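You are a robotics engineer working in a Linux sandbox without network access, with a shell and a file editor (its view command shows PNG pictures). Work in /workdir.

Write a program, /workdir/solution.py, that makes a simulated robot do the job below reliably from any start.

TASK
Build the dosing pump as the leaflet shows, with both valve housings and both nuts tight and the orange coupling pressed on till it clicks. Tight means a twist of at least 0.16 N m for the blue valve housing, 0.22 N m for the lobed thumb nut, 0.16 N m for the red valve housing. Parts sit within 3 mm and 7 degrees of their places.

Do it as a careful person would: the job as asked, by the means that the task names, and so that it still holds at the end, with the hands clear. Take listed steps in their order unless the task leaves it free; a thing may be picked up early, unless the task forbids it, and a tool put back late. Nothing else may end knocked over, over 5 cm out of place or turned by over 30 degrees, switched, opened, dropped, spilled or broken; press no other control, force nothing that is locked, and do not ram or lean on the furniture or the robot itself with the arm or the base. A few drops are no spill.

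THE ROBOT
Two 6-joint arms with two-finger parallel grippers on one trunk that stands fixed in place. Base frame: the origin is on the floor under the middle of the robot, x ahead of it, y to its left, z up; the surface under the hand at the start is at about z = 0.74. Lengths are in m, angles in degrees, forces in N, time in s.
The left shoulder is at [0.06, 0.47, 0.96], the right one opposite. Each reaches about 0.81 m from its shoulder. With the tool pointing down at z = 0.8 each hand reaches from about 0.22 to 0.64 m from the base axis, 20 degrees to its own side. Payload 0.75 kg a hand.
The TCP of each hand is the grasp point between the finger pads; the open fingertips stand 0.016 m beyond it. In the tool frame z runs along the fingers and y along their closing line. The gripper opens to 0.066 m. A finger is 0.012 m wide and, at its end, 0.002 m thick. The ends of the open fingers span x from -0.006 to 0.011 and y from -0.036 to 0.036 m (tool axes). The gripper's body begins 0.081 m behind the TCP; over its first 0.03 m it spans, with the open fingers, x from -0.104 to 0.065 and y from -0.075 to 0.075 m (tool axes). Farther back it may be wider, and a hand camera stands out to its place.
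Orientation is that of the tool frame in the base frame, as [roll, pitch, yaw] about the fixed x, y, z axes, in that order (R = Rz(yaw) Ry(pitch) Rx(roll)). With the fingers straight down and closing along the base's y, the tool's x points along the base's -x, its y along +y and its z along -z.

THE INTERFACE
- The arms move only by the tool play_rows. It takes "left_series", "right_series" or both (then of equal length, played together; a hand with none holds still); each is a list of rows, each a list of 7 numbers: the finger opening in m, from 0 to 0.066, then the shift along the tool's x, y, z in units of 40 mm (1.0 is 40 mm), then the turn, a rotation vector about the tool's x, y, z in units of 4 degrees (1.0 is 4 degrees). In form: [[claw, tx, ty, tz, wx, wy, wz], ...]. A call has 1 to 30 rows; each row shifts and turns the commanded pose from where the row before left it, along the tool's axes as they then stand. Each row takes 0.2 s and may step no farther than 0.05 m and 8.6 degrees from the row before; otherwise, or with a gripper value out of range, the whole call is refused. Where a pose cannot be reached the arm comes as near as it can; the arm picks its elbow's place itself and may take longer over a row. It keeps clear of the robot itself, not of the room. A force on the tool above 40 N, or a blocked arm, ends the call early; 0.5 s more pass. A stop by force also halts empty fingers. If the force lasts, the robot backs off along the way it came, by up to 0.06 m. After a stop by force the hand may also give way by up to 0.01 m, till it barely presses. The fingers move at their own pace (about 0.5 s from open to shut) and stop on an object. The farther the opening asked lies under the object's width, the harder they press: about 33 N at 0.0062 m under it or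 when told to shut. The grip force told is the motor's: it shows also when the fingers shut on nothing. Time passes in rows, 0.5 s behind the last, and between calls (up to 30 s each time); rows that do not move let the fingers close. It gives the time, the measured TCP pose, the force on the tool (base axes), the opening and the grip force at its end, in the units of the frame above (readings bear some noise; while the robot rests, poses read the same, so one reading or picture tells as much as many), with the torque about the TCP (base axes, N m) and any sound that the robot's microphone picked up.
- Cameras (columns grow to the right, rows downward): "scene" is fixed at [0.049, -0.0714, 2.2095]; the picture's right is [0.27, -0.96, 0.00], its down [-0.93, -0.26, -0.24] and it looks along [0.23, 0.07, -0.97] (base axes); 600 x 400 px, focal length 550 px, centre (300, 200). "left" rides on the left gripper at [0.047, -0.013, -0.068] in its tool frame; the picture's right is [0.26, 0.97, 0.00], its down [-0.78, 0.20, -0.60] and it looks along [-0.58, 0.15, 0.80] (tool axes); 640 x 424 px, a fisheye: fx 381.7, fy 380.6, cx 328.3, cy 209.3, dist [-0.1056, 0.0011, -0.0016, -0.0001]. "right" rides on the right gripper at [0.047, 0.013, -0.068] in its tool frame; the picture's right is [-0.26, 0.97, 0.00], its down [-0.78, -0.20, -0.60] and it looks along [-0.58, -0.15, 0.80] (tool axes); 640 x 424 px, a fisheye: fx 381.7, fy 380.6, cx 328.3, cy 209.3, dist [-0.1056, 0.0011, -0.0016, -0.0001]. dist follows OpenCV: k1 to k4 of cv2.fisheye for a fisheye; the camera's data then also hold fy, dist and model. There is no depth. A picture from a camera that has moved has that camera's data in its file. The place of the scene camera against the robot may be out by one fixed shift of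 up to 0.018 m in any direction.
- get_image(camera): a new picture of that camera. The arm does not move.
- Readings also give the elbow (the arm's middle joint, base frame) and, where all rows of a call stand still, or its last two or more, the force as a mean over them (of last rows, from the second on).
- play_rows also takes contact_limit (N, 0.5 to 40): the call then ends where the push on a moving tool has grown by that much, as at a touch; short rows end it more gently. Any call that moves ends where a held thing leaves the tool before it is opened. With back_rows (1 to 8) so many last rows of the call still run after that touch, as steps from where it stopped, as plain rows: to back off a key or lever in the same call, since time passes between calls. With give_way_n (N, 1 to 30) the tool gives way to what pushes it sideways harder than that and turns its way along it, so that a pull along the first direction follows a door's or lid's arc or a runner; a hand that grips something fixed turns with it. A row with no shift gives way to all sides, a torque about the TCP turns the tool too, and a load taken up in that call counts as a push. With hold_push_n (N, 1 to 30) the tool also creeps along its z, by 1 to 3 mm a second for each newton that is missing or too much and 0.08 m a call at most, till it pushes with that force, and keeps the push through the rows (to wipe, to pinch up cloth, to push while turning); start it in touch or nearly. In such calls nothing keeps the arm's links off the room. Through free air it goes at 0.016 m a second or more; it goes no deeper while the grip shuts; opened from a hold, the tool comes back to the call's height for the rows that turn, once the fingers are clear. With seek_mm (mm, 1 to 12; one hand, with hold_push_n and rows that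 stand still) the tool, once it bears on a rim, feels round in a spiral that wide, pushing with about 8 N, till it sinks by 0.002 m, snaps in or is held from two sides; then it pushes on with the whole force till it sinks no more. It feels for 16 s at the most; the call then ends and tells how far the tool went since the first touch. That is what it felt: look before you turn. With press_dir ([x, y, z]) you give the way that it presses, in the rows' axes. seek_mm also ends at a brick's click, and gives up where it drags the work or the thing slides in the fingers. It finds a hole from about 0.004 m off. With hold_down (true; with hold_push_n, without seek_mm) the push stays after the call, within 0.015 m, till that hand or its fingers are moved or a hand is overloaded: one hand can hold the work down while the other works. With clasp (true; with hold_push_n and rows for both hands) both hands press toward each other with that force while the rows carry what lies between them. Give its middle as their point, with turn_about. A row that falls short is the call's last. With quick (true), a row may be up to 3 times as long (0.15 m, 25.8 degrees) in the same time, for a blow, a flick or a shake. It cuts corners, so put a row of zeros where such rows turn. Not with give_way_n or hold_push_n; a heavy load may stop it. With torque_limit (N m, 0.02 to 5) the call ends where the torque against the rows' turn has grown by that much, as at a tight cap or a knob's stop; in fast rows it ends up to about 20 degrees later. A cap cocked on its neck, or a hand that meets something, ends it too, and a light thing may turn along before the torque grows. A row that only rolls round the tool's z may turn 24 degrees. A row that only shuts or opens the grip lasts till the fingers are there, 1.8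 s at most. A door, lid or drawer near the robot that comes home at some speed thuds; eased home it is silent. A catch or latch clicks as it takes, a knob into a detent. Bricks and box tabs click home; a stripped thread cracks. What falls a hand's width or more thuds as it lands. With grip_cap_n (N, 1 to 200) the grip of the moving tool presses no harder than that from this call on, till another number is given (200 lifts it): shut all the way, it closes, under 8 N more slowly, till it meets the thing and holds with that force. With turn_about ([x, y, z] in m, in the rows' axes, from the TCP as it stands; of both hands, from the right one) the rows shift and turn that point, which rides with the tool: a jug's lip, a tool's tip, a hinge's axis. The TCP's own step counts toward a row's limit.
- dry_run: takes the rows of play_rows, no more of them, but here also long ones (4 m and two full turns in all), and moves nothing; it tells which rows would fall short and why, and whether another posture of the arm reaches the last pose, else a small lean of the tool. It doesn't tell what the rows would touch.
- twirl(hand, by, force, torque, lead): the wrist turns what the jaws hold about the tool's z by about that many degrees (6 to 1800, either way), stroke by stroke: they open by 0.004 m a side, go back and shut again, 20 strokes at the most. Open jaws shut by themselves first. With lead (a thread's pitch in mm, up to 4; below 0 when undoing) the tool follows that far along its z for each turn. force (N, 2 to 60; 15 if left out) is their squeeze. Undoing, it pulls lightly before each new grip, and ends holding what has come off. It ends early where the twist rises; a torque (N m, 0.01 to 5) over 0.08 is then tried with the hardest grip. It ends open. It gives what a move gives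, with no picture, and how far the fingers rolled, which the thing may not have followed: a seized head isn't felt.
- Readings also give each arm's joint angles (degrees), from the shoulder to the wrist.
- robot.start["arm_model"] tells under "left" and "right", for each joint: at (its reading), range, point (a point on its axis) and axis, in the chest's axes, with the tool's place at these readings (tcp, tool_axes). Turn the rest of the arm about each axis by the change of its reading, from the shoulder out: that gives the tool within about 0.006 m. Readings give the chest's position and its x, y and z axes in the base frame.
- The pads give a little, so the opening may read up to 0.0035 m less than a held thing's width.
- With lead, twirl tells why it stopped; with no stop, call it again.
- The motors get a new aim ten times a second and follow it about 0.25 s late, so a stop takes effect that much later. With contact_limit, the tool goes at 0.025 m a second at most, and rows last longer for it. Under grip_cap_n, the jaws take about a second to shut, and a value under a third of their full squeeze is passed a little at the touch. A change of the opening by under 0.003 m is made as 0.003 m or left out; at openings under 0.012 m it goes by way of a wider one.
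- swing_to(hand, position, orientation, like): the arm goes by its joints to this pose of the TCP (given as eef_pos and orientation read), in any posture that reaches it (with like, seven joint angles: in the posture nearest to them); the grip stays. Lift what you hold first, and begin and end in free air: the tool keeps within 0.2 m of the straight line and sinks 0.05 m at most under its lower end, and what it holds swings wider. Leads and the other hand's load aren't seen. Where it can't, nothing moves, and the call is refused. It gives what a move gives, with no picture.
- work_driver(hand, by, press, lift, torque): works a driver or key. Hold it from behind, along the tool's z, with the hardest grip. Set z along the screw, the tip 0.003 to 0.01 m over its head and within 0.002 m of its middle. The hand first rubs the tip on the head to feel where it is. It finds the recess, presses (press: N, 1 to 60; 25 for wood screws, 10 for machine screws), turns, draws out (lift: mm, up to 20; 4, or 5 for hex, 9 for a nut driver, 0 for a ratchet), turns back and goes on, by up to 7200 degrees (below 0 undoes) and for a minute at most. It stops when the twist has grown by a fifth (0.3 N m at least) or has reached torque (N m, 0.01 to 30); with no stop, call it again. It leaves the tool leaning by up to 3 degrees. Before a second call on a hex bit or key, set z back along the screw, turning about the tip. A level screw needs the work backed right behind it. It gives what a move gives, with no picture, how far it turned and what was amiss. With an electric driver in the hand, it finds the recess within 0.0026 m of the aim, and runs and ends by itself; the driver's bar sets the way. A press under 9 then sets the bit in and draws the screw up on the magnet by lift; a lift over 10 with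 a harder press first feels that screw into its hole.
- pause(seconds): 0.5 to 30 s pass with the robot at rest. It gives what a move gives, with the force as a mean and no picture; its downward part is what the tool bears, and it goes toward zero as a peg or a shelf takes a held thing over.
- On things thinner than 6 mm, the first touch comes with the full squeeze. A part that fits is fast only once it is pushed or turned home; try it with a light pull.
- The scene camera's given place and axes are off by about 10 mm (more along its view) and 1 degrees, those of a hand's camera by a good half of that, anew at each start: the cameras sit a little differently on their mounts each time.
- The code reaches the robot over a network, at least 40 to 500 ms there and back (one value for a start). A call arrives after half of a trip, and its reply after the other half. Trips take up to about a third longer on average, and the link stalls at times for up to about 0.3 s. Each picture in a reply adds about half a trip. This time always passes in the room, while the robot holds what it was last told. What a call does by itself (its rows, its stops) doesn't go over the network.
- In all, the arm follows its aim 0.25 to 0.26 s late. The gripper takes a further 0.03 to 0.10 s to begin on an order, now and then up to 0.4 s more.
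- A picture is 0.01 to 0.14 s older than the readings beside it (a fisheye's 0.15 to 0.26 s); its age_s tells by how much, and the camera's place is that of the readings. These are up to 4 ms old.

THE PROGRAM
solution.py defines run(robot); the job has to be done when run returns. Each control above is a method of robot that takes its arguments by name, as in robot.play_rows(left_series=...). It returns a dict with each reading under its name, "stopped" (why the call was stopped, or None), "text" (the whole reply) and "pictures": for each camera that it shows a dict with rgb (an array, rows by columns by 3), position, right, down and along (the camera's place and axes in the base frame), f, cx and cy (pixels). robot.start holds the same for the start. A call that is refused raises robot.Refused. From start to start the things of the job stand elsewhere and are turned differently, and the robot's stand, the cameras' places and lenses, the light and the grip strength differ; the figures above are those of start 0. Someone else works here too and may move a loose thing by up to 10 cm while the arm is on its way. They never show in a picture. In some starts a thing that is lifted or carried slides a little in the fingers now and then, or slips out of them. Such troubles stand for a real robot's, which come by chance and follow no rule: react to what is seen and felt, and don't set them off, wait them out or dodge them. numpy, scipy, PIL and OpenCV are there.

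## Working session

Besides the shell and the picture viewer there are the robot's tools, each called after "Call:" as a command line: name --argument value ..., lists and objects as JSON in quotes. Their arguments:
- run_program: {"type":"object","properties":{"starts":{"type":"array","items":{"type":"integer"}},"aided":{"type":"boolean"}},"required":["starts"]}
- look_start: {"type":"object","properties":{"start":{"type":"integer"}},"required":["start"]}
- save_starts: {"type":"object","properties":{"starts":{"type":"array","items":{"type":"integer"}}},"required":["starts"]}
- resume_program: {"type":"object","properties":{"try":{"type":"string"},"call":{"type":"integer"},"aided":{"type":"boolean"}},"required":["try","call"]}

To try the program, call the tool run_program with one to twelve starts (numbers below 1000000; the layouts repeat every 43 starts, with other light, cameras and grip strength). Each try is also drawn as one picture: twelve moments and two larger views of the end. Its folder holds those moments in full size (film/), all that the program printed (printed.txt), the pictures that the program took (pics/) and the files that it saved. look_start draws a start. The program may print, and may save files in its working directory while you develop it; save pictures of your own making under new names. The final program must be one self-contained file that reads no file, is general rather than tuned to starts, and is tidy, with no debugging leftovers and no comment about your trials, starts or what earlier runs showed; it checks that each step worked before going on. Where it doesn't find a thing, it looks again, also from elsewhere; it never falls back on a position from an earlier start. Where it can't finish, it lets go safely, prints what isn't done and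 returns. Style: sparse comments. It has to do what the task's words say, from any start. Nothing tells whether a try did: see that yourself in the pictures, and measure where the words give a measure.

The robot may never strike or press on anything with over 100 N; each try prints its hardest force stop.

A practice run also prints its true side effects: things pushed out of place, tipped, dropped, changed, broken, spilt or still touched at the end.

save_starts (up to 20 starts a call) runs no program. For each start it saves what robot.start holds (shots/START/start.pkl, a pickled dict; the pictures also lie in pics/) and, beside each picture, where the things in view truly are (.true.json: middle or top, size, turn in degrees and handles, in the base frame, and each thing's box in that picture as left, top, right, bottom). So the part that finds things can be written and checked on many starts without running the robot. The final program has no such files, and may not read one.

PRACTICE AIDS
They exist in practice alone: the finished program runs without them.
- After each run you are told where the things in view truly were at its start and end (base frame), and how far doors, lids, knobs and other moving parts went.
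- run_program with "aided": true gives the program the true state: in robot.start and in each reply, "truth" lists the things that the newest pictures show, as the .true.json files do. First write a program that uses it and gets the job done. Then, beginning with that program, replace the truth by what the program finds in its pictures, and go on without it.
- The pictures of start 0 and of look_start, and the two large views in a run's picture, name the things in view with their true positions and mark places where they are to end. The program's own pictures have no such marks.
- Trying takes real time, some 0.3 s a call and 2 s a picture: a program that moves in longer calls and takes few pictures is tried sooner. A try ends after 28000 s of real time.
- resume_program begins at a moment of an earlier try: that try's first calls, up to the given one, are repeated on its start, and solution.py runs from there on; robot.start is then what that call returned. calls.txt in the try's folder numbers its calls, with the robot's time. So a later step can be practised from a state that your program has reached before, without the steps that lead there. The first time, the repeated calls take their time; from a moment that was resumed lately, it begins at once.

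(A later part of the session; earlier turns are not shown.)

View /tmp/b.png

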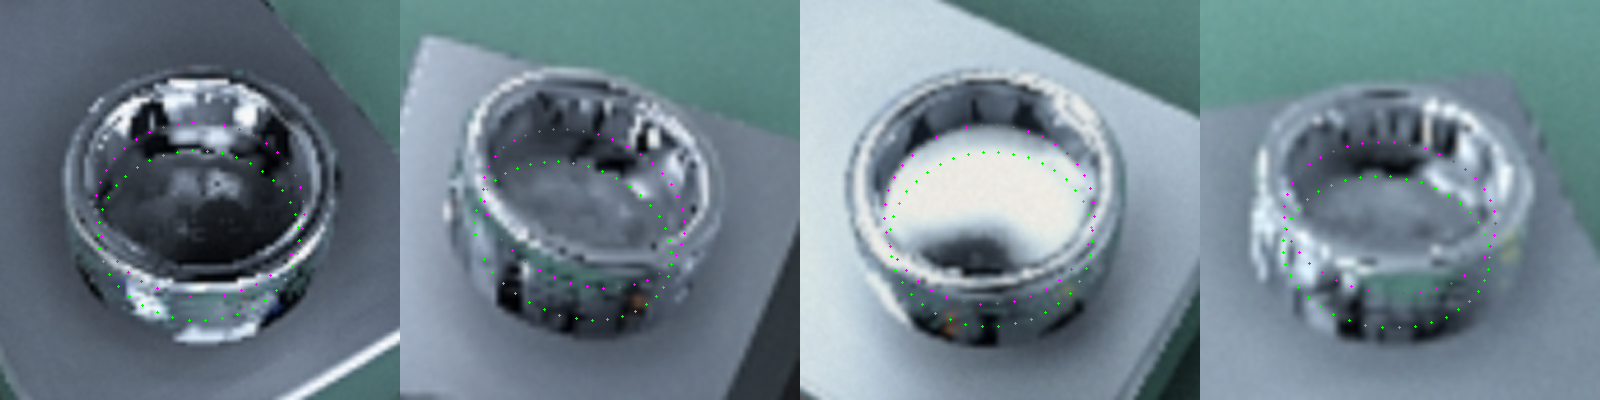

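```bash
cd /workdir && ls . src dev runs && wc -l src/* && cat src/a_geometry.py src/b_shapes.py
```

```text
.:
dev
pics
runs
shots
solution.py
src
start0

dev:
ba0.py
ba1.py
ba2.py
ba3.py
base.py
build.sh
col.py
exp1.py
exp2.py
exp3.py
exp4.py
fake.py
fit0.py
geo.py
m.py
mont.py
plot.py
sol.py
t_dims.py
t_find.py
t_prof.py
t_shape.py
t_side.py
wrap.py

runs:
002_start0
003_start0
004_start0
005_start0
005_start43
006_start0
007_start0
007_start1
007_start10
007_start11
007_start2
007_start3
007_start4
007_start5
007_start6
007_start7
007_start8
007_start9
008_start0
008_start1
009_start0
010_start0
011_start0
012_start0
013_start0
014_start0
015_start0

src:
a_geometry.py
b_shapes.py
c_vision.py
d_arm.py
e_find.py
f_room.py
g_plan.py
h_job.py
   96 src/a_geometry.py
  136 src/b_shapes.py
  188 src/c_vision.py
  211 src/d_arm.py
  211 src/e_find.py
  126 src/f_room.py
   95 src/g_plan.py
  124 src/h_job.py
 1187 total
"""Builds the dosing pump. Lengths are in mm and angles in radians, except in the robot's calls."""
import cv2
import numpy as np
from scipy import ndimage
from scipy.spatial.transform import Rotation

TABLE = 740.0
DEG = np.pi / 180
UP = np.array([0.0, 0.0, 1.0])


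class Trouble(Exception):
    """A step that did not work out."""


# ---------------------------------------------------------------- geometry

def frame(p=(0, 0, 0), R=np.eye(3)):
    T = np.eye(4)
    T[:3, :3], T[:3, 3] = R, p
    return T


def inv(T):
    return frame(-T[:3, :3].T @ T[:3, 3], T[:3, :3].T)


def apply(T, P):
    return np.asarray(P) @ T[:3, :3].T + T[:3, 3]


def rot_z(a):
    c, s = np.cos(a), np.sin(a)
    return np.array([[c, -s, 0], [s, c, 0], [0, 0, 1]])


def rot_y(a):
    c, s = np.cos(a), np.sin(a)
    return np.array([[c, 0, s], [0, 1, 0], [-s, 0, c]])


def rot(v):
    return cv2.Rodrigues(np.array(v, float))[0]


def rotvec(R):
    return Rotation.from_matrix(R).as_rotvec()


def nudged(T, x):
    """T shifted by x[:3] and turned by x[3:] about its own origin, both in the outer axes."""
    return frame(T[:3, 3] + x[:3], rot(x[3:]) @ T[:3, :3])


def shifted(T, d):
    return frame(T[:3, 3] + d, T[:3, :3])


def gap(A, B):
    """The nudge that takes A to B."""
    return np.r_[B[:3, 3] - A[:3, 3], rotvec(B[:3, :3] @ A[:3, :3].T)]


def length(v):
    return np.linalg.norm(v, axis=-1)


def unit(v):
    return v / (length(v)[..., None] + 1e-12)


def cross(a, b):
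    return a[..., [1, 2, 0]] * b[..., [2, 0, 1]] - a[..., [2, 0, 1]] * b[..., [1, 2, 0]]


def wrap(a):
    return (a + np.pi) % (2 * np.pi) - np.pi


def lean(T):
    return np.arccos(np.clip(T[2, 2], -1, 1))


def heading(v):
    return np.arctan2(v[1], v[0])


def pointing(azimuth, tilt):
    """Tool axes: fingers down, tilted toward the azimuth, closing level, the camera behind."""
    return rot_z(azimuth) @ rot_y(np.pi - tilt)


def spread(shift, turn):
    return np.r_[np.ones(3) * shift, np.ones(3) * turn * DEG]


# ---------------------------------------------------------------- shapes

def ring(r, y=0.0, lobes=0.0, n=40):
    a = np.arange(n) * 2 * np.pi / n
    r = r + lobes * np.cos(5 * a)
    return np.c_[r * np.cos(a), y + r * np.sin(a)]


def oblong(x, y):
    return np.array([[x, y], [-x, y], [-x, -y], [x, -y]], float)


def at_height(poly, z):
    return np.c_[poly, np.full(len(poly), float(z))]


class Prism:
    def __init__(self, poly, z0, z1, bevel=0.3):
        self.poly, self.z0, self.z1, self.bevel = poly, z0, z1, bevel
        along = unit(np.roll(poly, -1, 0) - poly)
        self.normal = np.c_[along[:, 1], -along[:, 0]]
        self.offset = (self.normal * poly).sum(1)
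        self.outward = unit(self.normal + np.roll(self.normal, 1, 0))
        self.corners = np.vstack([at_height(poly, z0), at_height(poly, z1)])

    def edges(self, eye):
        front = self.normal @ eye[:2] > self.offset
        out = []
        for z, bevel, whole in ((self.z0 + 0.3, 0.3, eye[2] < self.z0), (self.z1 - self.bevel, self.bevel, eye[2] > self.z1)):
            p = at_height(self.poly - bevel * self.outward, z)
            out.append(np.stack([p, np.roll(p, -1, 0)], 1)[front | whole])
        limb = self.poly[front != np.roll(front, 1)]
        return out + [np.stack([at_height(limb, self.z0 + 1), at_height(limb, self.z1 - 1)], 1)]

    def hides(self, eye, P, margin):
        normal = np.vstack([at_height(self.normal, 0), UP, -UP])
        room = np.r_[self.offset, self.z1, -self.z0] + margin - P @ normal.T
        rate = (eye - P) @ normal.T
        t = room / np.where(abs(rate) < 1e-9, 1e-9, rate)
        return np.where(rate < 0, t, 0).max(1).clip(0) < np.where(rate >= 0, t, 1).min(1).clip(None, 1)


class Shape:
    """Upright prisms, with the rims of holes and other marks as closed lines."""

    def __init__(self, prisms, marks=(), ball=0.0):
        self.prisms, self.marks, self.ball = prisms, list(marks), ball
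        self.corners = np.vstack([p.corners for p in prisms])
        self.height = self.corners[:, 2].max()
        self.radius = length(self.corners[:, :2]).max()
        self.area = cv2.contourArea(cv2.convexHull(np.float32(self.corners @ rot_y(0.5)[:2].T)))

    def edges(self, eye):
        if self.ball:
            d = eye - self.ball * UP
            rim = at_height(ring(self.ball), 0) @ (rot_z(heading(d)) @ rot_y(np.arccos(unit(d)[2]))).T
            rim += self.ball * UP
            return np.stack([rim, np.roll(rim, -1, 0)], 1)
        out = [e for p in self.prisms for e in p.edges(eye)]
        return np.vstack(out + [np.stack([m, np.roll(m, -1, 0)], 1) for m in self.marks])

    def hides(self, eye, P, margin):
        return np.any([p.hides(eye, P, margin) for p in self.prisms], 0)

    def outline(self, eye, step):
        """Points and directions along the edges that show from the eye."""
        P, along = sample(self.edges(eye), step)
        if self.ball:
            return P, along
        seen = ~self.hides(eye, P + 1.5 * unit(eye - P), -0.3)
        return P[seen], along[seen]


def sample(edges, step):
    d = edges[:, 1] - edges[:, 0]
    size = length(d)
    end = np.cumsum(size)
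    s = np.arange(step / 2, end[-1], step)
    i = np.searchsorted(end, s)
    return edges[i, 1] - d[i] * ((end[i] - s) / size[i])[:, None], unit(d[i])


def turned(*steps, bore=0.0):
    """A round shape from its steps (radius, bottom, top, bevel)."""
    prisms = [Prism(ring(r), *rest) for r, *rest in steps]
    return Shape(prisms, [at_height(ring(bore), prisms[-1].z1)] if bore else [])


def label(y):
    return np.array([[-30.1, y + s * 18.3, z] for s, z in ((1, 5.3), (1, 24), (-1, 24), (-1, 5.3))])


PORT_Y, ROD_Y, DECK, PORT_TOP, BOSS_TOP, ROD_TOP = 102.4, 48.1, 27.0, 40.3, 42.0, 149.3

SHAPES = {
    'base': Shape([Prism(oblong(30, 128.3), 3.5, DECK), Prism(ring(16.7), DECK, BOSS_TOP, 1)]
                  + [Prism(ring(15.8, s * PORT_Y), DECK, PORT_TOP, 1) for s in (1, -1)]
                  + [Prism(ring(3.8, s * ROD_Y, n=16), DECK, ROD_TOP, 1) for s in (1, -1)],
                  [at_height(ring(5.5), BOSS_TOP), label(104.8), label(-104.8)]),
    'seat': turned((12.2, 0, 16.2), (8.6, 16.2, 20.4)),
    'ball': Shape([Prism(ring(5), 0, 16), Prism(ring(7.7), 4, 12)], ball=7.9),
    'cage': turned((12.1, 0, 23.3), bore=4.2),
    'blue': turned((20.7, 0, 50, 1.6)),
    'red': turned((20.7, 0, 50, 1.6), (5, 50, 68)),
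    'seal': turned((22.5, 0, 7.5, 0.4), bore=17.2),
    'barrel': turned((21.5, 0, 74.5), bore=17.7),
    'piston': turned((16.7, 0, 19), (5.8, 19, 119.5), (4.2, 119.5, 131)),
    'gland': turned((16.5, 0, 7.7), (21.8, 7.7, 15.7), (11.8, 15.7, 34.2), bore=6.2),
    'yoke': Shape([Prism(oblong(21.2, 64.2), 0, 10)],
                  [at_height(ring(r, y), 10) for r, y in ((12.4, 0), (4.5, ROD_Y), (4.5, -ROD_Y))]),
    'spacer': turned((10.1, 0, 11.3), bore=4.6),
    'nut': Shape([Prism(ring(8.6), 0, 12.5), Prism(ring(15.3, lobes=1.4), 12.5, 24, 0.5)]),
    'sleeve': turned((11, 0, 22.2), bore=6.4),
    'coupling': turned((11, 0, 12), (6.9, 12, 18.2), (11, 18.2, 26.3, 1)),
}

# A finger in tool axes, with y counted outward from its tip: two convex pieces, and its sharp edges.
FINGER = [np.array([[x, y, z] for z, xs, ys in piece for x in xs for y in ys], float) for piece in (
    ((16, (-1, 10), (0, 1.5)), (-42, (-26, 21), (3, 21))),
    ((-42, (-26, 21), (3, 21)), (-50, (-31, 27), (3.5, 23)), (-62, (-33, 27), (4, 25)), (-80, (-26, 20), (5, 25))))]
FINGER_EDGES = np.array([[[-1, 0, 16], [-17, 2.2, -20]], [[10, 1.5, 16], [17, 14, -20]], [[-1, 0, 16], [10, 0, 16]]], float)


def on_finger(P, side, opening):
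    return (P + [0, opening / 2, 0]) * [1, side, 1]


class Body:
    def __init__(self, kind, pose):
        self.kind, self.pose, self.shape = kind, pose, SHAPES[kind]

    @property
    def middle(self):
        return apply(self.pose, self.shape.height / 2 * UP)
```

```bash
cd /workdir && cat src/c_vision.py src/d_arm.py
```

```text
# ---------------------------------------------------------------- pictures

def against_mat(rgb):
    """Log redness, blueness and brightness, each relative to the green mat near by."""
    log = np.log(cv2.GaussianBlur(rgb.astype(np.float32), (0, 0), 0.8) + 8)
    full = np.dstack([log[..., 0] - log[..., 1], log[..., 2] - log[..., 1], log[..., 1]])
    small = full[::4, ::4]
    u, v, w = small.transpose(2, 0, 1)
    green = (u < -0.1) & (u > -0.6) & (v < 0.12) & (v > -0.4) & (w > 3.9) & (u + v < -0.2)
    if green.sum() < 50:
        return full - np.float32([-0.3, -0.07, 5.1])
    usual = np.median(small[green], 0)
    mat = cv2.erode(np.float32(green & (length(small[..., :2] - usual[:2]) < 0.07)), np.ones((3, 3)))[..., None]
    both = np.dstack([small * mat, mat])
    near, far = cv2.GaussianBlur(both, (0, 0), 5), cv2.GaussianBlur(both, (0, 0), 18)
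    wide = (far[..., :3] + 1e-3 * usual) / (far[..., 3:] + 1e-3)
    local = (near[..., :3] + 0.02 * wide) / (near[..., 3:] + 0.02)
    return full - cv2.resize(np.float32(local), rgb.shape[1::-1])


def colours(rgb):
    u, v, w = against_mat(rgb).transpose(2, 0, 1)
    warm, dark = (u > 0.15) & (v < -0.2), (w < -0.85) & (abs(u - 0.2) < 0.3) & (abs(v - 0.15) < 0.3)
    return {'mat': (np.hypot(u, v) < 0.075) & (w > -0.85),
            'red': (u > 0.7) & (v > -0.3),
            'orange': warm & (u > 0.65) & (v < -0.3),
            'yellow': warm & (u <= 0.65),
            'blue': (v > 0.36) & (u < 0.08),
            'teal': (u < -0.2) & (abs(v) < 0.2),
            'dark': dark,
            'pale': (u > 0.065) & (u < 0.5) & (v > -0.15) & (v < 0.33) & ~dark}


class View:
    """A hand camera's picture with the readings that go with it."""

    def __init__(self, arm, picture):
        self.arm, self.joints, self.opening = arm, arm.joints, arm.opening
        self.read = camera_frame(picture) @ inv(arm.mount)
        self.f = np.array([picture['f'], picture['fy']])
        self.centre = np.array([picture['cx'], picture['cy']])
        self.dist = np.r_[np.asarray(picture['dist'])[::-1], 1]
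        self.rgb = picture['rgb']
        self.size = np.array(self.rgb.shape[1::-1])
        soft = cv2.GaussianBlur(self.rgb.astype(np.float32), (0, 0), 0.6)
        self.image = soft @ np.float32([[1 / 3, 1.8, 0], [1 / 3, -1.8, -1.8], [1 / 3, 0, 1.8]])
        self.colour = colours(self.rgb)
        self.settle()

    def locate(self):
        self.tool = self.arm.true_pose(self.read, self.joints)
        self.pose = self.tool @ self.arm.camera()
        self.eye = self.pose[:3, 3]

    def settle(self):
        """Takes over the arm's present calibration."""
        self.locate()
        hidden = np.zeros(self.rgb.shape[:2], np.uint8)
        for side in (1, -1):
            for piece in FINGER:
                self.paint(hidden, apply(self.tool, on_finger(piece, side, self.opening)), bent=True)
        grow = 7 if self.arm.calibrated else 41
        self.hidden = cv2.dilate(hidden, np.ones((grow, grow), np.uint8)) > 0
        self.hidden |= ~self.within(np.mgrid[:self.size[0], :self.size[1]].T, 2)

    def project(self, P):
        Q = (P - self.eye) @ self.pose[:3, :3]
        r = length(Q[..., :2]) + 1e-9
        angle = np.minimum(np.arctan2(r, Q[..., 2]), 1.45)
        return Q[..., :2] * (angle * np.polyval(self.dist, angle ** 2) / r)[..., None] * self.f + self.centre

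    def ground(self, uv, z):
        m = (np.asarray(uv, float) - self.centre) / self.f
        angle = bent = length(m) + 1e-9
        for _ in range(8):
            angle = bent / np.polyval(self.dist, angle ** 2)
        ray = np.concatenate([m * (np.sin(angle) / bent)[..., None], np.cos(angle)[..., None]], -1)
        ray = ray @ self.pose[:3, :3].T
        return self.eye + ray * ((z - self.eye[2]) / np.minimum(ray[..., 2], -0.05))[..., None]

    def paint(self, mask, P, origin=(0, 0), bent=False):
        if bent:
            P = (P[:, None, None] + (P[:, None] - P[:, None, None]) * np.linspace(0, 0.5, 3)[:, None]).reshape(-1, 3)
        cv2.fillConvexPoly(mask, cv2.convexHull(np.int32((self.project(P) - origin) * 8)), 1, shift=3)

    def pick(self, mask, uv):
        i = np.clip(np.round(uv).astype(int), 0, self.size - 1)
        return mask[i[..., 1], i[..., 0]]

    def within(self, uv, border=5):
        return ((uv > border) & (uv < self.size - border)).all(-1) & (length((uv - self.centre) / self.f) < 0.88)

    def scale(self, p):
        """Millimetres per pixel at a point."""
        return length(p - self.eye) / self.f[0]

    def shows(self, P, others=()):
        uv = self.project(P)
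        seen = self.within(uv) & ~self.pick(self.hidden, uv)
        for body in others:
            to = body.middle - self.eye
            near = length(cross(unit(P - self.eye), to)) < np.hypot(body.shape.radius, body.shape.height / 2) + 2
            near &= seen
            if near.any():
                back = inv(body.pose)
                eye, Q = apply(back, self.eye), apply(back, P[near])
                seen[near] = ~body.shape.hides(eye, Q + 2.5 * unit(eye - Q), 0.7)
        return seen

    def seek_edges(self, P, along, reach):
        """For each point, the normal of its line in the picture, the nearest edge on it and its strength."""
        uv = self.project(P)
        tangent = unit(self.project(P + 0.1 * along) - uv)
        normal = tangent[:, ::-1] * [1, -1]
        t = np.arange(-reach - 1.5, reach + 1.51, 0.5)
        profile = 0
        for aside in (-0.8, 0, 0.8):
            p = np.float32((uv + aside * tangent)[:, None] + t[:, None] * normal[:, None])
            profile = profile + cv2.remap(self.image, p[..., 0], p[..., 1], cv2.INTER_LINEAR) / 3
        slope, t = length(profile[:, 4:] - profile[:, :-4]), t[3:-3]
        peak = (slope[:, 1:-1] >= slope[:, :-2]) & (slope[:, 1:-1] > slope[:, 2:])
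        worth = np.sqrt(slope[:, 1:-1]) * peak * np.exp(-0.7 * (t / reach) ** 2)
        i, j = np.arange(len(P)), worth.argmax(1)
        a, b, c = slope[i, j], slope[i, j + 1], slope[i, j + 2]
        off = t[j] + np.clip(0.25 * (a - c) / np.minimum(a - 2 * b + c, -1e-6), -0.5, 0.5)
        return normal, uv + off[:, None] * normal, b * peak[i, j]


def camera_frame(picture):
    u, _, v = np.linalg.svd(np.array([picture['right'], picture['down'], picture['along']]).T)
    return frame(np.array(picture['position']) * 1000, u @ v)


class Sight:
    """The edges of one thing as found in one picture."""

    def __init__(self, view, pose, P, along, reach):
        self.view, self.expected = view, len(P)
        self.P, self.normal, self.found = P, P[:, :2], P[:, :2]
        if len(P):
            normal, found, strength = view.seek_edges(apply(pose, P), along @ pose[:3, :3].T, reach)
            good = strength > 7
            self.P, self.normal, self.found = P[good], normal[good], found[good]
        self.weight = np.ones(len(self.P))

    @classmethod
    def of(cls, view, body, reach, others=()):
        P, along = body.shape.outline(apply(inv(body.pose), view.eye), 3 * view.scale(body.middle))
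        seen = view.shows(apply(body.pose, P), [b for b in others if b is not body])
        sight = cls(view, body.pose, P[seen], along[seen], reach)
        sight.share = seen.mean() if len(P) else 0.0
        return sight

    def miss(self, pose):
        return ((self.view.project(apply(pose, self.P)) - self.found) * self.normal).sum(1)

    def reweigh(self, pose, width):
        self.weight = 1 / (1 + (self.miss(pose) / width) ** 2) ** 2

    def support(self, pose):
        return (abs(self.miss(pose)) < 1.0).sum() / max(self.expected, 1)

    def equations(self, pose):
        """Normal equations for a nudge of the thing."""
        P = apply(pose, self.P)
        uv = self.view.project(P + 0.05 * np.vstack([np.zeros(3), np.eye(3)])[:, None])
        slope = ((uv[1:] - uv[0]) * self.normal).sum(-1).T / 0.05
        J = np.hstack([slope, cross(P - pose[:3, 3], slope)])
        weighted = J.T * self.weight
        return weighted @ J, -weighted @ ((uv[0] - self.found) * self.normal).sum(1)


def fit(views, body, doubt, others=(), reaches=(6, 3, 2), axes=np.eye(3)):
    """Moves the body onto its edges; doubt says how far it may be off along and about the axes."""
    start, turn = body.pose, np.kron(np.eye(2), axes)
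    prior = turn @ np.diag(1 / doubt ** 2) @ turn.T
    for reach in reaches:
        sights = [Sight.of(view, body, reach, others) for view in views]
        for width in (reach, reach / 2, reach / 2.5):
            H, b = prior.copy(), prior @ gap(body.pose, start)
            for sight in sights:
                sight.reweigh(body.pose, width)
                dH, db = sight.equations(body.pose)
                H, b = H + dH, b + db
            body.pose = nudged(body.pose, np.linalg.solve(H, b))
    return sights


# ---------------------------------------------------------------- arms

UPPER_ARM, FOREARM, HAND = np.array([59.55, 0, 300.0]), 300.0, 200.0
JOINT_LOW = np.array([-170, -95, 20, -150, 12, -168]) * DEG
JOINT_HIGH = np.array([170, 67.5, 165, 150, 122, 168]) * DEG
FRICTION = np.array([0.12, 1.0, 0.4, 0.1, 0.2, 0.15]) * DEG
# How far the camera's mount, the joints' zeros and the arm's foot may be off.
ARM_DOUBT = np.r_[spread(7, 0.5), np.array([0.6, 0.6, 0.6, 1.5, 1.5, 3]) * DEG, spread(5, 0.5)]
OPEN = 66.0


class Arm:
    def __init__(self, robot, name):
        self.robot, self.name = robot, name
        self.side = 1 if name == 'left' else -1
        start = robot.start
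        self.shoulder = (np.array(start['arm_model'][name]['point'][1]) + start['chest position']) * 1000
        self.error, self.calibrated, self.mount = np.zeros(18), False, None
        self.lag, self.trace = np.zeros(6), []
        self.asked, self.held, self.grasp = OPEN, None, None
        self.note(start)

    def note(self, reply):
        self.reply = reply
        axes = Rotation.from_euler('xyz', reply[self.name + '_orientation'], degrees=True).as_matrix()
        self.read = frame(np.array(reply[self.name + '_eef_pos']) * 1000, axes)
        signs = np.array([-self.side, 1, 1, -self.side, 1, -self.side])
        self.joints = np.array(reply[self.name + '_joint angles'])[[0, 1, 3, 4, 5, 6]] * signs * DEG
        fine = self.motor_joints(self.read)
        if fine is not None and abs(fine - self.joints).max() < 0.3 * DEG:
            self.joints = fine
        self.opening = reply[self.name + '_grip_width'] * 1000
        self.force = np.array(reply[self.name + '_wrist_force'])
        return reply

    @property
    def pose(self):
        return self.true_pose(self.read, self.joints)

    # Kinematics: motor_ is what the readings say, true_ has the calibration applied.

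    def chain(self, q):
        turret = rot_z(q[0])
        forearm = turret @ rot_y(q[1] + q[2])
        rolled = forearm @ rot_z(q[3])
        tool = rolled @ rot_y(q[4]) @ rot_z(q[5])
        elbow = self.shoulder + turret @ rot_y(q[1]) @ UPPER_ARM
        wrist = elbow + FOREARM * forearm[:, 2]
        points = np.array([self.shoulder, self.shoulder, elbow, wrist, wrist, wrist])
        axes = np.array([UP, turret[:, 1], turret[:, 1], forearm[:, 2], rolled[:, 1], tool[:, 2]])
        return frame(wrist + HAND * tool[:, 2], tool), points, axes

    def motor_pose(self, q):
        return self.chain(q)[0]

    def motor_joints(self, T):
        w = T[:3, 3] - HAND * T[:3, 2] - self.shoulder
        upper, kink = length(UPPER_ARM), np.arctan2(UPPER_ARM[0], UPPER_ARM[2])
        c = (w @ w - upper ** 2 - FOREARM ** 2) / (2 * upper * FOREARM)
        if abs(c) > 1:
            return None
        bend = np.arccos(c)
        lift = np.arctan2(length(w[:2]), w[2]) - np.arctan2(FOREARM * np.sin(bend), upper + FOREARM * c)
        M = (rot_z(heading(w)) @ rot_y(lift + bend)).T @ T[:3, :3]
        return np.array([heading(w), lift - kink, bend + kink, heading(M[:, 2]), lean(M), np.arctan2(M[2, 1], -M[2, 0])])

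    def jacobian(self, q, point):
        _, points, axes = self.chain(q)
        return np.hstack([cross(axes, point - points), axes]).T

    def foot(self):
        return nudged(frame(self.shoulder), self.error[12:]) @ frame(-self.shoulder)

    def camera(self):
        return nudged(self.mount, self.error[:6])

    def true_at(self, q):
        return self.foot() @ self.motor_pose(q + self.error[6:12])

    def true_pose(self, read, q):
        return self.true_at(q) @ inv(self.motor_pose(q)) @ read

    def camera_slopes(self, view):
        """How the camera of this view moves with each of the errors."""
        error, slopes = self.error, []
        for step in np.eye(18) * 1e-4:
            self.error = error + step
            slopes.append(gap(view.pose, self.true_pose(view.read, view.joints) @ self.camera()) / 1e-4)
        self.error = error
        return np.array(slopes).T

    def solve(self, T):
        """The joint readings at which the tool truly is at T, or None."""
        q = self.motor_joints(inv(self.foot()) @ T)
        if q is None:
            return None
        q = q - self.error[6:12]
        return q if (q > JOINT_LOW).all() and (q < JOINT_HIGH).all() else None

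    # Motion. A joint moves only once its command leads it by its friction; lag is that lead.

    def band(self, q):
        reach = length((self.motor_pose(q)[:3, 3] - self.shoulder)[:2])
        return FRICTION * np.r_[1, np.clip(0.25 + reach / 620, 0.6, 1.25), 1, 1, 1, 1]

    def series(self, poses):
        steps = [inv(A) @ B for A, B in zip(poses, poses[1:])]
        return {self.name + '_series': [
            [self.asked / 1000, *(s[:3, 3] / 40).tolist(), *(rotvec(s[:3, :3]) / DEG / 4).tolist()] for s in steps]}

    def rows(self, poses, **options):
        for i in range(0, len(poses) - 1, 30):
            self.note(self.robot.play_rows(**self.series(poses[i:i + 31]), **options))
            if self.reply['stopped'] or 'out of reach' in self.reply['text']:
                return False
        return True

    def allows(self, path):
        """Whether the robot would follow these joint readings without meeting itself."""
        path = np.array([self.joints, *path])
        along = np.r_[0, np.cumsum(abs(np.diff(path, axis=0)).max(1) + 1e-6)]
        poses = [self.motor_pose(np.array([np.interp(s, along, q) for q in path.T])) for s in np.linspace(0, along[-1], 31)]
        try:
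            return 'fall short' not in self.robot.dry_run(**self.series(poses))['text']
        except self.robot.Refused:
            return False

    def command(self, aims, speed=40.0, rest=0, **options):
        """Takes the command through these joint angles, speed mm a row at the most."""
        last = self.joints + self.lag
        poses = [self.motor_pose(last)]
        for aim in aims:
            count = 1
            while True:
                part = [self.motor_pose(q) for q in np.linspace(last, aim, count + 1)]
                steps = np.array([gap(A, B) for A, B in zip(part, part[1:])])
                excess = max(length(steps[:, :3]).max() / speed, length(steps[:, 3:]).max() / (8.4 * DEG))
                if excess <= 1:
                    break
                count = int(count * excess) + 1
            poses += part[1:]
            last = aim
        done = self.rows(poses + poses[-1:] * rest, **options)
        self.lag = (last - self.joints) * done
        return done

    def drive(self, path, **options):
        """Runs through these joint readings in free air."""
        aims, lag, last = [], self.lag, self.joints
        for q in path:
            lag = np.where(abs(q - last) > 0.1 * DEG, np.sign(q - last) * self.band(q), lag)
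            aims.append(q + lag)
            last = q
        return self.command(aims, **options)

    def step(self, miss, point, sink=0.0, **options):
        """One small move: down by sink with the whole arm, and by miss mostly with the wrist."""
        J = self.jacobian(self.joints, point)
        care = np.r_[1, 1, 0.5, np.ones(3) * 0.5 / DEG]
        effort = np.array([0.7, 4, 3, 0.2, 0.2, 0.1]) / DEG / (1 + abs(sink))
        A = J * care[:, None]
        move = np.linalg.solve(A.T @ A + np.diag(effort ** 2), A.T @ (miss * care))
        fall = np.linalg.solve(A.T @ A + np.eye(6) * (0.03 / DEG) ** 2, A[2] * care[2] * -sink)
        slack = np.where(fall * self.lag < 0, -self.lag * np.minimum(abs(fall) / (0.1 * DEG), 1), 0)
        return self.command([self.joints + self.lag + move + fall + slack], speed=12, **options)

    def approach(self, goal, point=(0, 0, 0), within=0.5, tries=14):
        """Comes down onto the goal in shrinking steps, minding most the point given in the tool's axes."""
        for attempt in range(tries + 1):
            here = self.pose
            miss = np.r_[apply(goal, point) - apply(here, point), gap(here, goal)[3:]]
            aside, above = length(miss[:2]), -miss[2]
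            self.trace.append(np.r_[miss[:3], miss[3:] / DEG].round(1))
            if aside < within * (1 + attempt / tries) and -2 < above < 0.7 and length(miss[3:]) < 2 * DEG:
                return True
            sink = min(0.55 * above + 0.3, 25) if above > 0.7 else 0.0 if above > -2 else above
            if aside > 1.5 * within:
                sink = min(sink, max(above - 3, 0) * 0.6)
            if attempt == tries or aside > 40 or not self.step(0.75 * miss * [1, 1, 0, 1, 1, 1], apply(here, point), sink):
                return False

    def feel(self, rows=1, **options):
        """Rows that stand still, for the robot's own pressing and seeking."""
        done = self.rows([np.eye(4)] * (rows + 1), **options)
        return done

    def grip(self, opening, rows=1, **options):
        self.asked = float(np.clip(opening, 0, OPEN))
        before = self.joints
        self.rows([np.eye(4)] * (rows + 1), **options)
        self.lag = self.lag + before - self.joints

    def look(self):
        picture = self.robot.get_image(camera=self.name)['pictures'][self.name]
        if self.mount is None:
            self.mount = inv(self.read) @ camera_frame(picture)
        return View(self, picture)

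    def home(self):
        return np.array([self.side * 15, -18, 112, 0, 86, 0]) * DEG

    def survey_poses(self):
        """Views over this arm's half of the bench, with the wrist turned many ways."""
        for x, y, z, azimuth, tilt, roll in (
                (250, 520, 975, 20, -12, 0), (430, 520, 975, -35, 0, 15), (500, 330, 975, 10, 12, -15),
                (450, 170, 975, -25, 15, 12), (390, 60, 965, -60, 5, -10), (270, 90, 975, 5, -12, 0),
                (300, 190, 975, -100, -5, 15), (330, 330, 975, -70, -15, -15), (400, 230, 965, 55, -5, 10)):
            axes = pointing(self.side * azimuth * DEG, tilt * DEG) @ rot([self.side * roll * DEG, 0, 0])
            yield frame((x, self.side * y, z), axes)
```

```bash
cd /workdir && cat src/e_find.py src/f_room.py
```

```text
# ---------------------------------------------------------------- finding things

# kind: how many there are, their colour
STOCK = {'cage': (2, 'teal'), 'coupling': (1, 'orange'), 'sleeve': (1, 'yellow'), 'spacer': (2, 'yellow'),
         'nut': (2, 'dark'), 'seal': (1, 'blue'), 'blue': (1, 'blue'), 'red': (1, 'red'), 'base': (1, 'pale'),
         'yoke': (1, 'pale'), 'gland': (1, 'pale'), 'piston': (1, 'pale'), 'barrel': (1, 'pale'),
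         'seat': (2, 'pale'), 'ball': (2, 'pale')}
LANDMARKS = ('cage', 'coupling', 'sleeve', 'spacer', 'nut', 'seal', 'gland', 'seat')
FLAT = np.array([15, 15, 0.01, 1e-4, 1e-4, 0.3])


def standing(p, yaw=0.0):
    return frame((p[0], p[1], TABLE), rot_z(yaw))


def lying(kind, p, yaw):
    shape, axes = SHAPES[kind], rot_z(yaw) @ rot_y(np.pi / 2)
    return frame(np.array([p[0], p[1], TABLE + shape.radius]) - axes[:, 2] * shape.prisms[0].z1 / 2, axes)


class Patch:
    """How well a thing's silhouette agrees with the colours of one picture."""

    def __init__(self, view, body):
        self.share, self.score, self.weight, self.clear = 0.0, 0.0, 0.0, 0.0
        uv = view.project(apply(body.pose, body.shape.corners))
        if not view.within(view.project(body.middle), -30):
            return
        band = int(np.clip(4 / view.scale(body.middle), 3, 12))
        origin = np.int32(uv.min(0)) - band - 2
        size = np.int32(uv.max(0)) + band + 3 - origin
        shape = np.zeros(size[::-1], np.uint8)
        prisms = body.shape.prisms[:1] if body.kind in ('red', 'base') else body.shape.prisms
        for prism in prisms:
            view.paint(shape, apply(body.pose, prism.corners), origin, bent=len(prism.poly) == 4)
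        if body.kind == 'seal':
            holes = [np.zeros_like(shape) for _ in range(2)]
            for hole, z in zip(holes, (1, body.shape.height - 1)):
                view.paint(hole, apply(body.pose, body.shape.marks[0] * [1, 1, 0] + z * UP), origin)
            shape &= 1 - (holes[0] & holes[1])
        around = cv2.dilate(shape, cv2.getStructuringElement(cv2.MORPH_ELLIPSE, (2 * band + 1,) * 2)) > shape
        open_, own, mat = (crop(m, origin, size) for m in
                           (~view.hidden, view.colour[STOCK[body.kind][1]], view.colour['mat']))
        inside, around = (shape > 0) & open_, around & open_
        if inside.sum() < 15 or around.sum() < 15:
            return
        self.share, self.clear = inside.sum() / shape.sum(), mat[around].mean()
        self.score = (own[inside].mean() + 1 - mat[inside].mean()) / 2 - own[around].mean() - 0.3 * (1 - self.clear)
        self.weight = self.share ** 2 / view.scale(body.middle) if self.share > 0.4 else 0.0


def crop(mask, origin, size):
    out = np.zeros(size[::-1], bool)
    low, high = np.maximum(origin, 0), np.minimum(origin + size, mask.shape[::-1])
    if (high > low).all():
        out[low[1] - origin[1]:high[1] - origin[1], low[0] - origin[0]:high[0] - origin[0]] = \
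            mask[low[1]:high[1], low[0]:high[0]]
    return out


def agreement(views, body):
    """The silhouette's score over the pictures, minding most those in which nothing is in the way."""
    patches = [Patch(view, body) for view in views]
    weight = np.array([p.weight * (0.15 + p.clear) for p in patches])
    return weight @ [p.score for p in patches] / (weight.sum() + 0.05)


def climb(views, body, steps):
    """Slides and turns the thing on the bench to where its silhouette agrees best."""
    views = sorted(views, key=lambda view: -Patch(view, body).weight)[:5]
    moves = [np.eye(6)[0], np.eye(6)[1]]
    if body.kind in ('base', 'yoke', 'red'):
        moves.append(np.eye(6)[5] / body.shape.radius)
    best = agreement(views, body)
    for step in steps:
        for _ in range(8):
            before = best
            for move in moves:
                for sign in (1, -1):
                    middle = frame(body.middle)
                    trial = Body(body.kind, nudged(middle, sign * step * move) @ inv(middle) @ body.pose)
                    score = agreement(views, trial)
                    if score > best:
                        best, body.pose = score, trial.pose
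                        break
            if best == before:
                break
    return best


def guesses(view, kind):
    """Places where a patch of the picture might be a thing of this kind, with their scores."""
    shape = SHAPES[kind]
    mask = cv2.morphologyEx(np.uint8(view.colour[STOCK[kind][1]] & ~view.hidden), cv2.MORPH_CLOSE, np.ones((3, 3)))
    out = []
    for contour in cv2.findContours(mask, cv2.RETR_LIST, cv2.CHAIN_APPROX_NONE)[0]:
        moments = cv2.moments(contour)
        if moments['m00'] < 25 or cv2.contourArea(contour, True) > 0:
            continue
        z = TABLE + {'base': 20, 'red': 21, 'piston': 40}.get(kind, shape.height / 2)
        p = view.ground(np.array([moments['m10'], moments['m01']]) / moments['m00'], z)
        area = moments['m00'] * view.scale(p) ** 2 / shape.area
        if not (120 < p[0] < 850 and abs(p[1]) < 750 and 0.3 < area < 3):
            continue
        rim = view.ground(contour[:, 0], z)[:, :2]
        if kind in ('base', 'yoke'):
            centre, sides, angle = cv2.minAreaRect(np.float32(rim))
            yaw = wrap(2 * (angle * DEG + (sides[0] > sides[1]) * np.pi / 2)) / 2
            poses = [standing(centre, yaw)]
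        elif kind == 'red':
            poses = [standing(p)] + [lying(kind, p, yaw * DEG) for yaw in range(0, 180, 15)]
        elif kind == 'piston':
            foot = view.ground(contour[:, 0], TABLE)
            near = foot[length(foot - view.eye).argmin()]
            poses = [standing(near + shape.radius * unit((near - view.eye) * [1, 1, 0]))]
        else:
            poses = [standing(p)]
        body = max((Body(kind, pose) for pose in poses), key=lambda b: Patch(view, b).score)
        patch = Patch(view, body)
        if patch.score > 0.15 and patch.clear > 0.3:
            out.append((patch, body))
    return out


def apart(a, b):
    """Whether two things on the bench leave each other room."""
    for one, other in ((a, b), (b, a)):
        prism = one.shape.prisms[0]
        p = apply(inv(one.pose), other.middle)
        if lean(one.pose) < 0.5 and (prism.normal @ p[:2] - prism.offset).max() < 8:
            return False
    return length((a.middle - b.middle)[:2]) > 20


def search(views, kinds, known=()):
    """The things of these kinds that the pictures show, best first."""
    found = []
    for kind in kinds:
        tried = []
        for patch, body in sorted((g for view in views for g in guesses(view, kind)), key=lambda g: -g[0].score):
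            if len(tried) > 12 or any(length(body.middle - p) < 6 for p in tried):
                continue
            tried.append(body.middle)
            if all(apart(body, other) for other in known) and agreement(views, body) > 0.1:
                climb(views, body, (8, 3, 1) if kind in ('base', 'yoke', 'piston') else (2, 1))
                tried.append(body.middle)
                found.append((agreement(views, body), body))
    chosen = []
    for score, body in sorted(found, key=lambda f: -f[0]):
        body.score = score
        others = list(known) + chosen
        if (score > 0.3 and sum(b.kind == body.kind for b in others) < STOCK[body.kind][0]
                and all(apart(body, other) for other in others)):
            chosen.append(body)
    return chosen


# ---------------------------------------------------------------- calibration

def landmarks(views):
    """Things seen in several pictures, each with its edges there; needs no calibration."""
    groups = []
    seen = [(patch.score, view, body) for view in views for kind in LANDMARKS for patch, body in guesses(view, kind)
            if patch.score > 0.55 and patch.share > 0.9]
    taken = []
    for _, view, body in sorted(seen, key=lambda s: -s[0]):
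        if any(view is v and not apart(body, b) for v, b in taken):
            continue
        taken.append((view, body))
        sight = fit([view], body, FLAT)[0]
        for first, sights in groups:
            if first.kind == body.kind and length(first.middle - body.middle) < 35:
                sights.append(sight)
                break
        else:
            groups.append((body, [sight]))
    return [group for group in groups if len(group[1]) > 1]


def adjust(arms, groups, widths):
    """Finds the arms' errors and the things' places that agree best with the edges seen."""
    views = list({id(s.view): s.view for _, sights in groups for s in sights}.values())
    for width in widths:
        size = 18 * len(arms) + 6 * len(groups) + 6 * len(views)
        prior = np.r_[np.tile(ARM_DOUBT, len(arms)), np.tile(FLAT * [9, 9, 1, 1, 1, 1], len(groups)),
                      np.tile(spread(0.25, 0.06), len(views))] ** -2
        H, b = np.diag(prior), np.zeros(size)
        b[:18 * len(arms)] = -np.concatenate([arm.error for arm in arms]) * prior[:18 * len(arms)]
        slopes = [view.arm.camera_slopes(view) for view in views]
        for k, (body, sights) in enumerate(groups):
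            for sight in sights:
                sight.reweigh(body.pose, width)
                dH, db = sight.equations(body.pose)
                v, a = views.index(sight.view), arms.index(sight.view.arm)
                lever = -np.eye(6)
                lever[:3, 3:] = cross(np.eye(3), sight.view.eye - body.pose[:3, 3]).T
                J = np.hstack([lever @ slopes[v], np.eye(6), lever])
                at = np.r_[18 * a + np.arange(18), 18 * len(arms) + 6 * k + np.arange(6),
                           size - 6 * len(views) + 6 * v + np.arange(6)]
                trust = 2 / np.sqrt(len(sight.P) / 8 + 1)
                H[np.ix_(at, at)] += trust * J.T @ dH @ J
                b[at] += trust * J.T @ db
        x = np.linalg.solve(H, b)
        for a, arm in enumerate(arms):
            arm.error = arm.error + x[18 * a:18 * a + 18]
        for k, (body, _) in enumerate(groups):
            body.pose = nudged(body.pose, x[18 * len(arms) + 6 * k:][:6])
        for view in views:
            view.locate()


# ---------------------------------------------------------------- room for the hand

CELL, CORNER, CELLS = 2.0, np.array([60.0, -780.0]), (430, 780)
PLATFORM = np.array([176.0, 0, 832.0])
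MARGINS = (1, 3, 5, 8, 12, 18)


def block(xs, ys, zs, step=6.0):
    grid = np.meshgrid(*[np.linspace(a, b, int((b - a) / step) + 2) for a, b in (xs, ys, zs)])
    P = np.stack(grid, -1).reshape(-1, 3)
    return P[((P == P.min(0)) | (P == P.max(0))).any(1)]


HAND_POINTS = np.vstack([block((-37, 30), (-75, 75), (-111, -81)), block((-104, -37), (-20, 20), (-111, -86)),
                         block((30, 65), (-25, 25), (-105, -70)), block((-42, 42), (-45, 45), (-220, -111), 9)])
FINGER_POINTS = np.vstack([(piece[:4] + (piece[4:8] - piece[:4]) * t).T @ [(1 - a) * (1 - b), (1 - a) * b, a * (1 - b), a * b]
                           for piece in (FINGER[0], FINGER[1][[0, 1, 2, 3, 8, 9, 10, 11]], FINGER[1][8:])
                           for t in np.linspace(0, 1, 13)
                           for a in np.linspace(0, 1, 7) for b in np.linspace(0, 1, 3)])


def hand_points(opening):
    return np.vstack([HAND_POINTS, on_finger(FINGER_POINTS, 1, opening), on_finger(FINGER_POINTS, -1, opening)])


def cell(P):
    i = ((P[..., :2] - CORNER) / CELL + 0.5).astype(int)
    return np.clip(i[..., 0], 0, CELLS[0] - 1), np.clip(i[..., 1], 0, CELLS[1] - 1)


def disc(radius):
    return cv2.getStructuringElement(cv2.MORPH_ELLIPSE, (2 * int(round(radius / CELL)) + 1,) * 2)


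def stamp(heights, body):
    for prism in body.shape.prisms:
        P = apply(body.pose, prism.corners)
        mask = np.zeros(CELLS, np.uint8)
        cv2.fillConvexPoly(mask, cv2.convexHull(np.int32((P[:, :2] - CORNER)[:, ::-1] / CELL * 8)), 1, shift=3)
        heights[mask > 0] = np.maximum(heights[mask > 0], P[:, 2].max())


def bare_mat(views):
    P = np.dstack([*(np.mgrid[:CELLS[0], :CELLS[1]] * CELL + CORNER[:, None, None]), np.full(CELLS, TABLE)])
    seen, bare = np.zeros(CELLS), np.zeros(CELLS)
    for view in views:
        uv = view.project(P)
        clear = view.within(uv) & ~view.pick(view.hidden, uv)
        seen += clear
        bare += clear & view.pick(view.colour['mat'], uv)
    return (bare > 0) & (bare >= 0.2 * seen)


def clutter(mat, bodies):
    """Heights for what covers the mat besides the parts: low for small things, a steep wall for large ones."""
    parts = np.zeros(CELLS, np.float32)
    for body in bodies:
        stamp(parts, body)
    on_bench = np.maximum.accumulate(cv2.morphologyEx(np.uint8(mat), cv2.MORPH_OPEN, disc(8)), 0) > 0
    covered = np.uint8(on_bench & ~mat & (cv2.dilate(parts, disc(8)) == 0))
    wall = cv2.distanceTransform(cv2.morphologyEx(covered, cv2.MORPH_OPEN, disc(30)), cv2.DIST_L2, 5) * CELL
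    ground = np.float32(TABLE + np.minimum(4 * wall, 260) + 6 * cv2.morphologyEx(covered, cv2.MORPH_OPEN, disc(4)))
    ground[:cell(PLATFORM)[0]] = PLATFORM[2]
    return ground


class Room:
    """A height map of all that stands on the bench, widened by each of the margins."""

    def __init__(self, ground, bodies):
        heights = ground.copy()
        for body in bodies:
            stamp(heights, body)
        self.maps = [cv2.dilate(heights, disc(margin)) for margin in MARGINS]

    def clearance(self, T, points):
        """The widest margin that the hand keeps; close to the fingertips less is asked for underneath."""
        P = apply(T, points)
        at, leeway = cell(P), 0.25 * (16 - points[:, 2])
        kept = 0
        for margin, heights in zip(MARGINS, self.maps):
            if (P[:, 2] - heights[at] < np.minimum(margin, leeway)).any():
                break
            kept = margin
        return kept

    def passable(self, arm, path, points):
        for a, b in zip(path, path[1:]):
            for q in np.linspace(a, b, int(abs(b - a).max() / (1.5 * DEG)) + 2):
                P = apply(arm.true_at(q), points)
                if (P[:, 2] < self.maps[-2][cell(P)] + 14).any():
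                    return False
        return True

    def rising(self, arm, T, points):
        """Joint readings straight above T, step by step, as long as they can be reached."""
        out = []
        for h in range(20, 260, 20):
            q = arm.solve(shifted(T, h * UP))
            if q is None:
                break
            out.append(q)
        return out

    def route(self, arm, goal, points):
        """Joint readings that lead up, across and down onto the goal."""
        end = arm.solve(goal)
        if end is None:
            raise Trouble('a place is out of reach')
        up, down = ([q] + self.rising(arm, T, points) for q, T in ((arm.joints, arm.pose), (end, goal)))
        home, choices = arm.home(), []
        for i in range(len(up)):
            for j in range(len(down)):
                if self.passable(arm, [up[i]] * 2, points) and self.passable(arm, [down[j]] * 2, points):
                    choices.append((i, j))
        for pull in (0, 0.25, 0.5, 1):
            for i, j in sorted(choices, key=lambda c: sum(c) + 0.1 * abs(c[0] - c[1]))[::2]:
                drawn = [q + pull * (home - q) * [0, 1, 1, 0, 0, 0] for q in (up[i], down[j])] if pull else []
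                path = up[1:i + 1][::-2][::-1] + drawn + down[j:0:-2] + [end]
                if self.passable(arm, [up[i], *drawn, down[j]], points):
                    if arm.allows(path):
                        return path
                    break
        raise Trouble('no free way for the hand')
```

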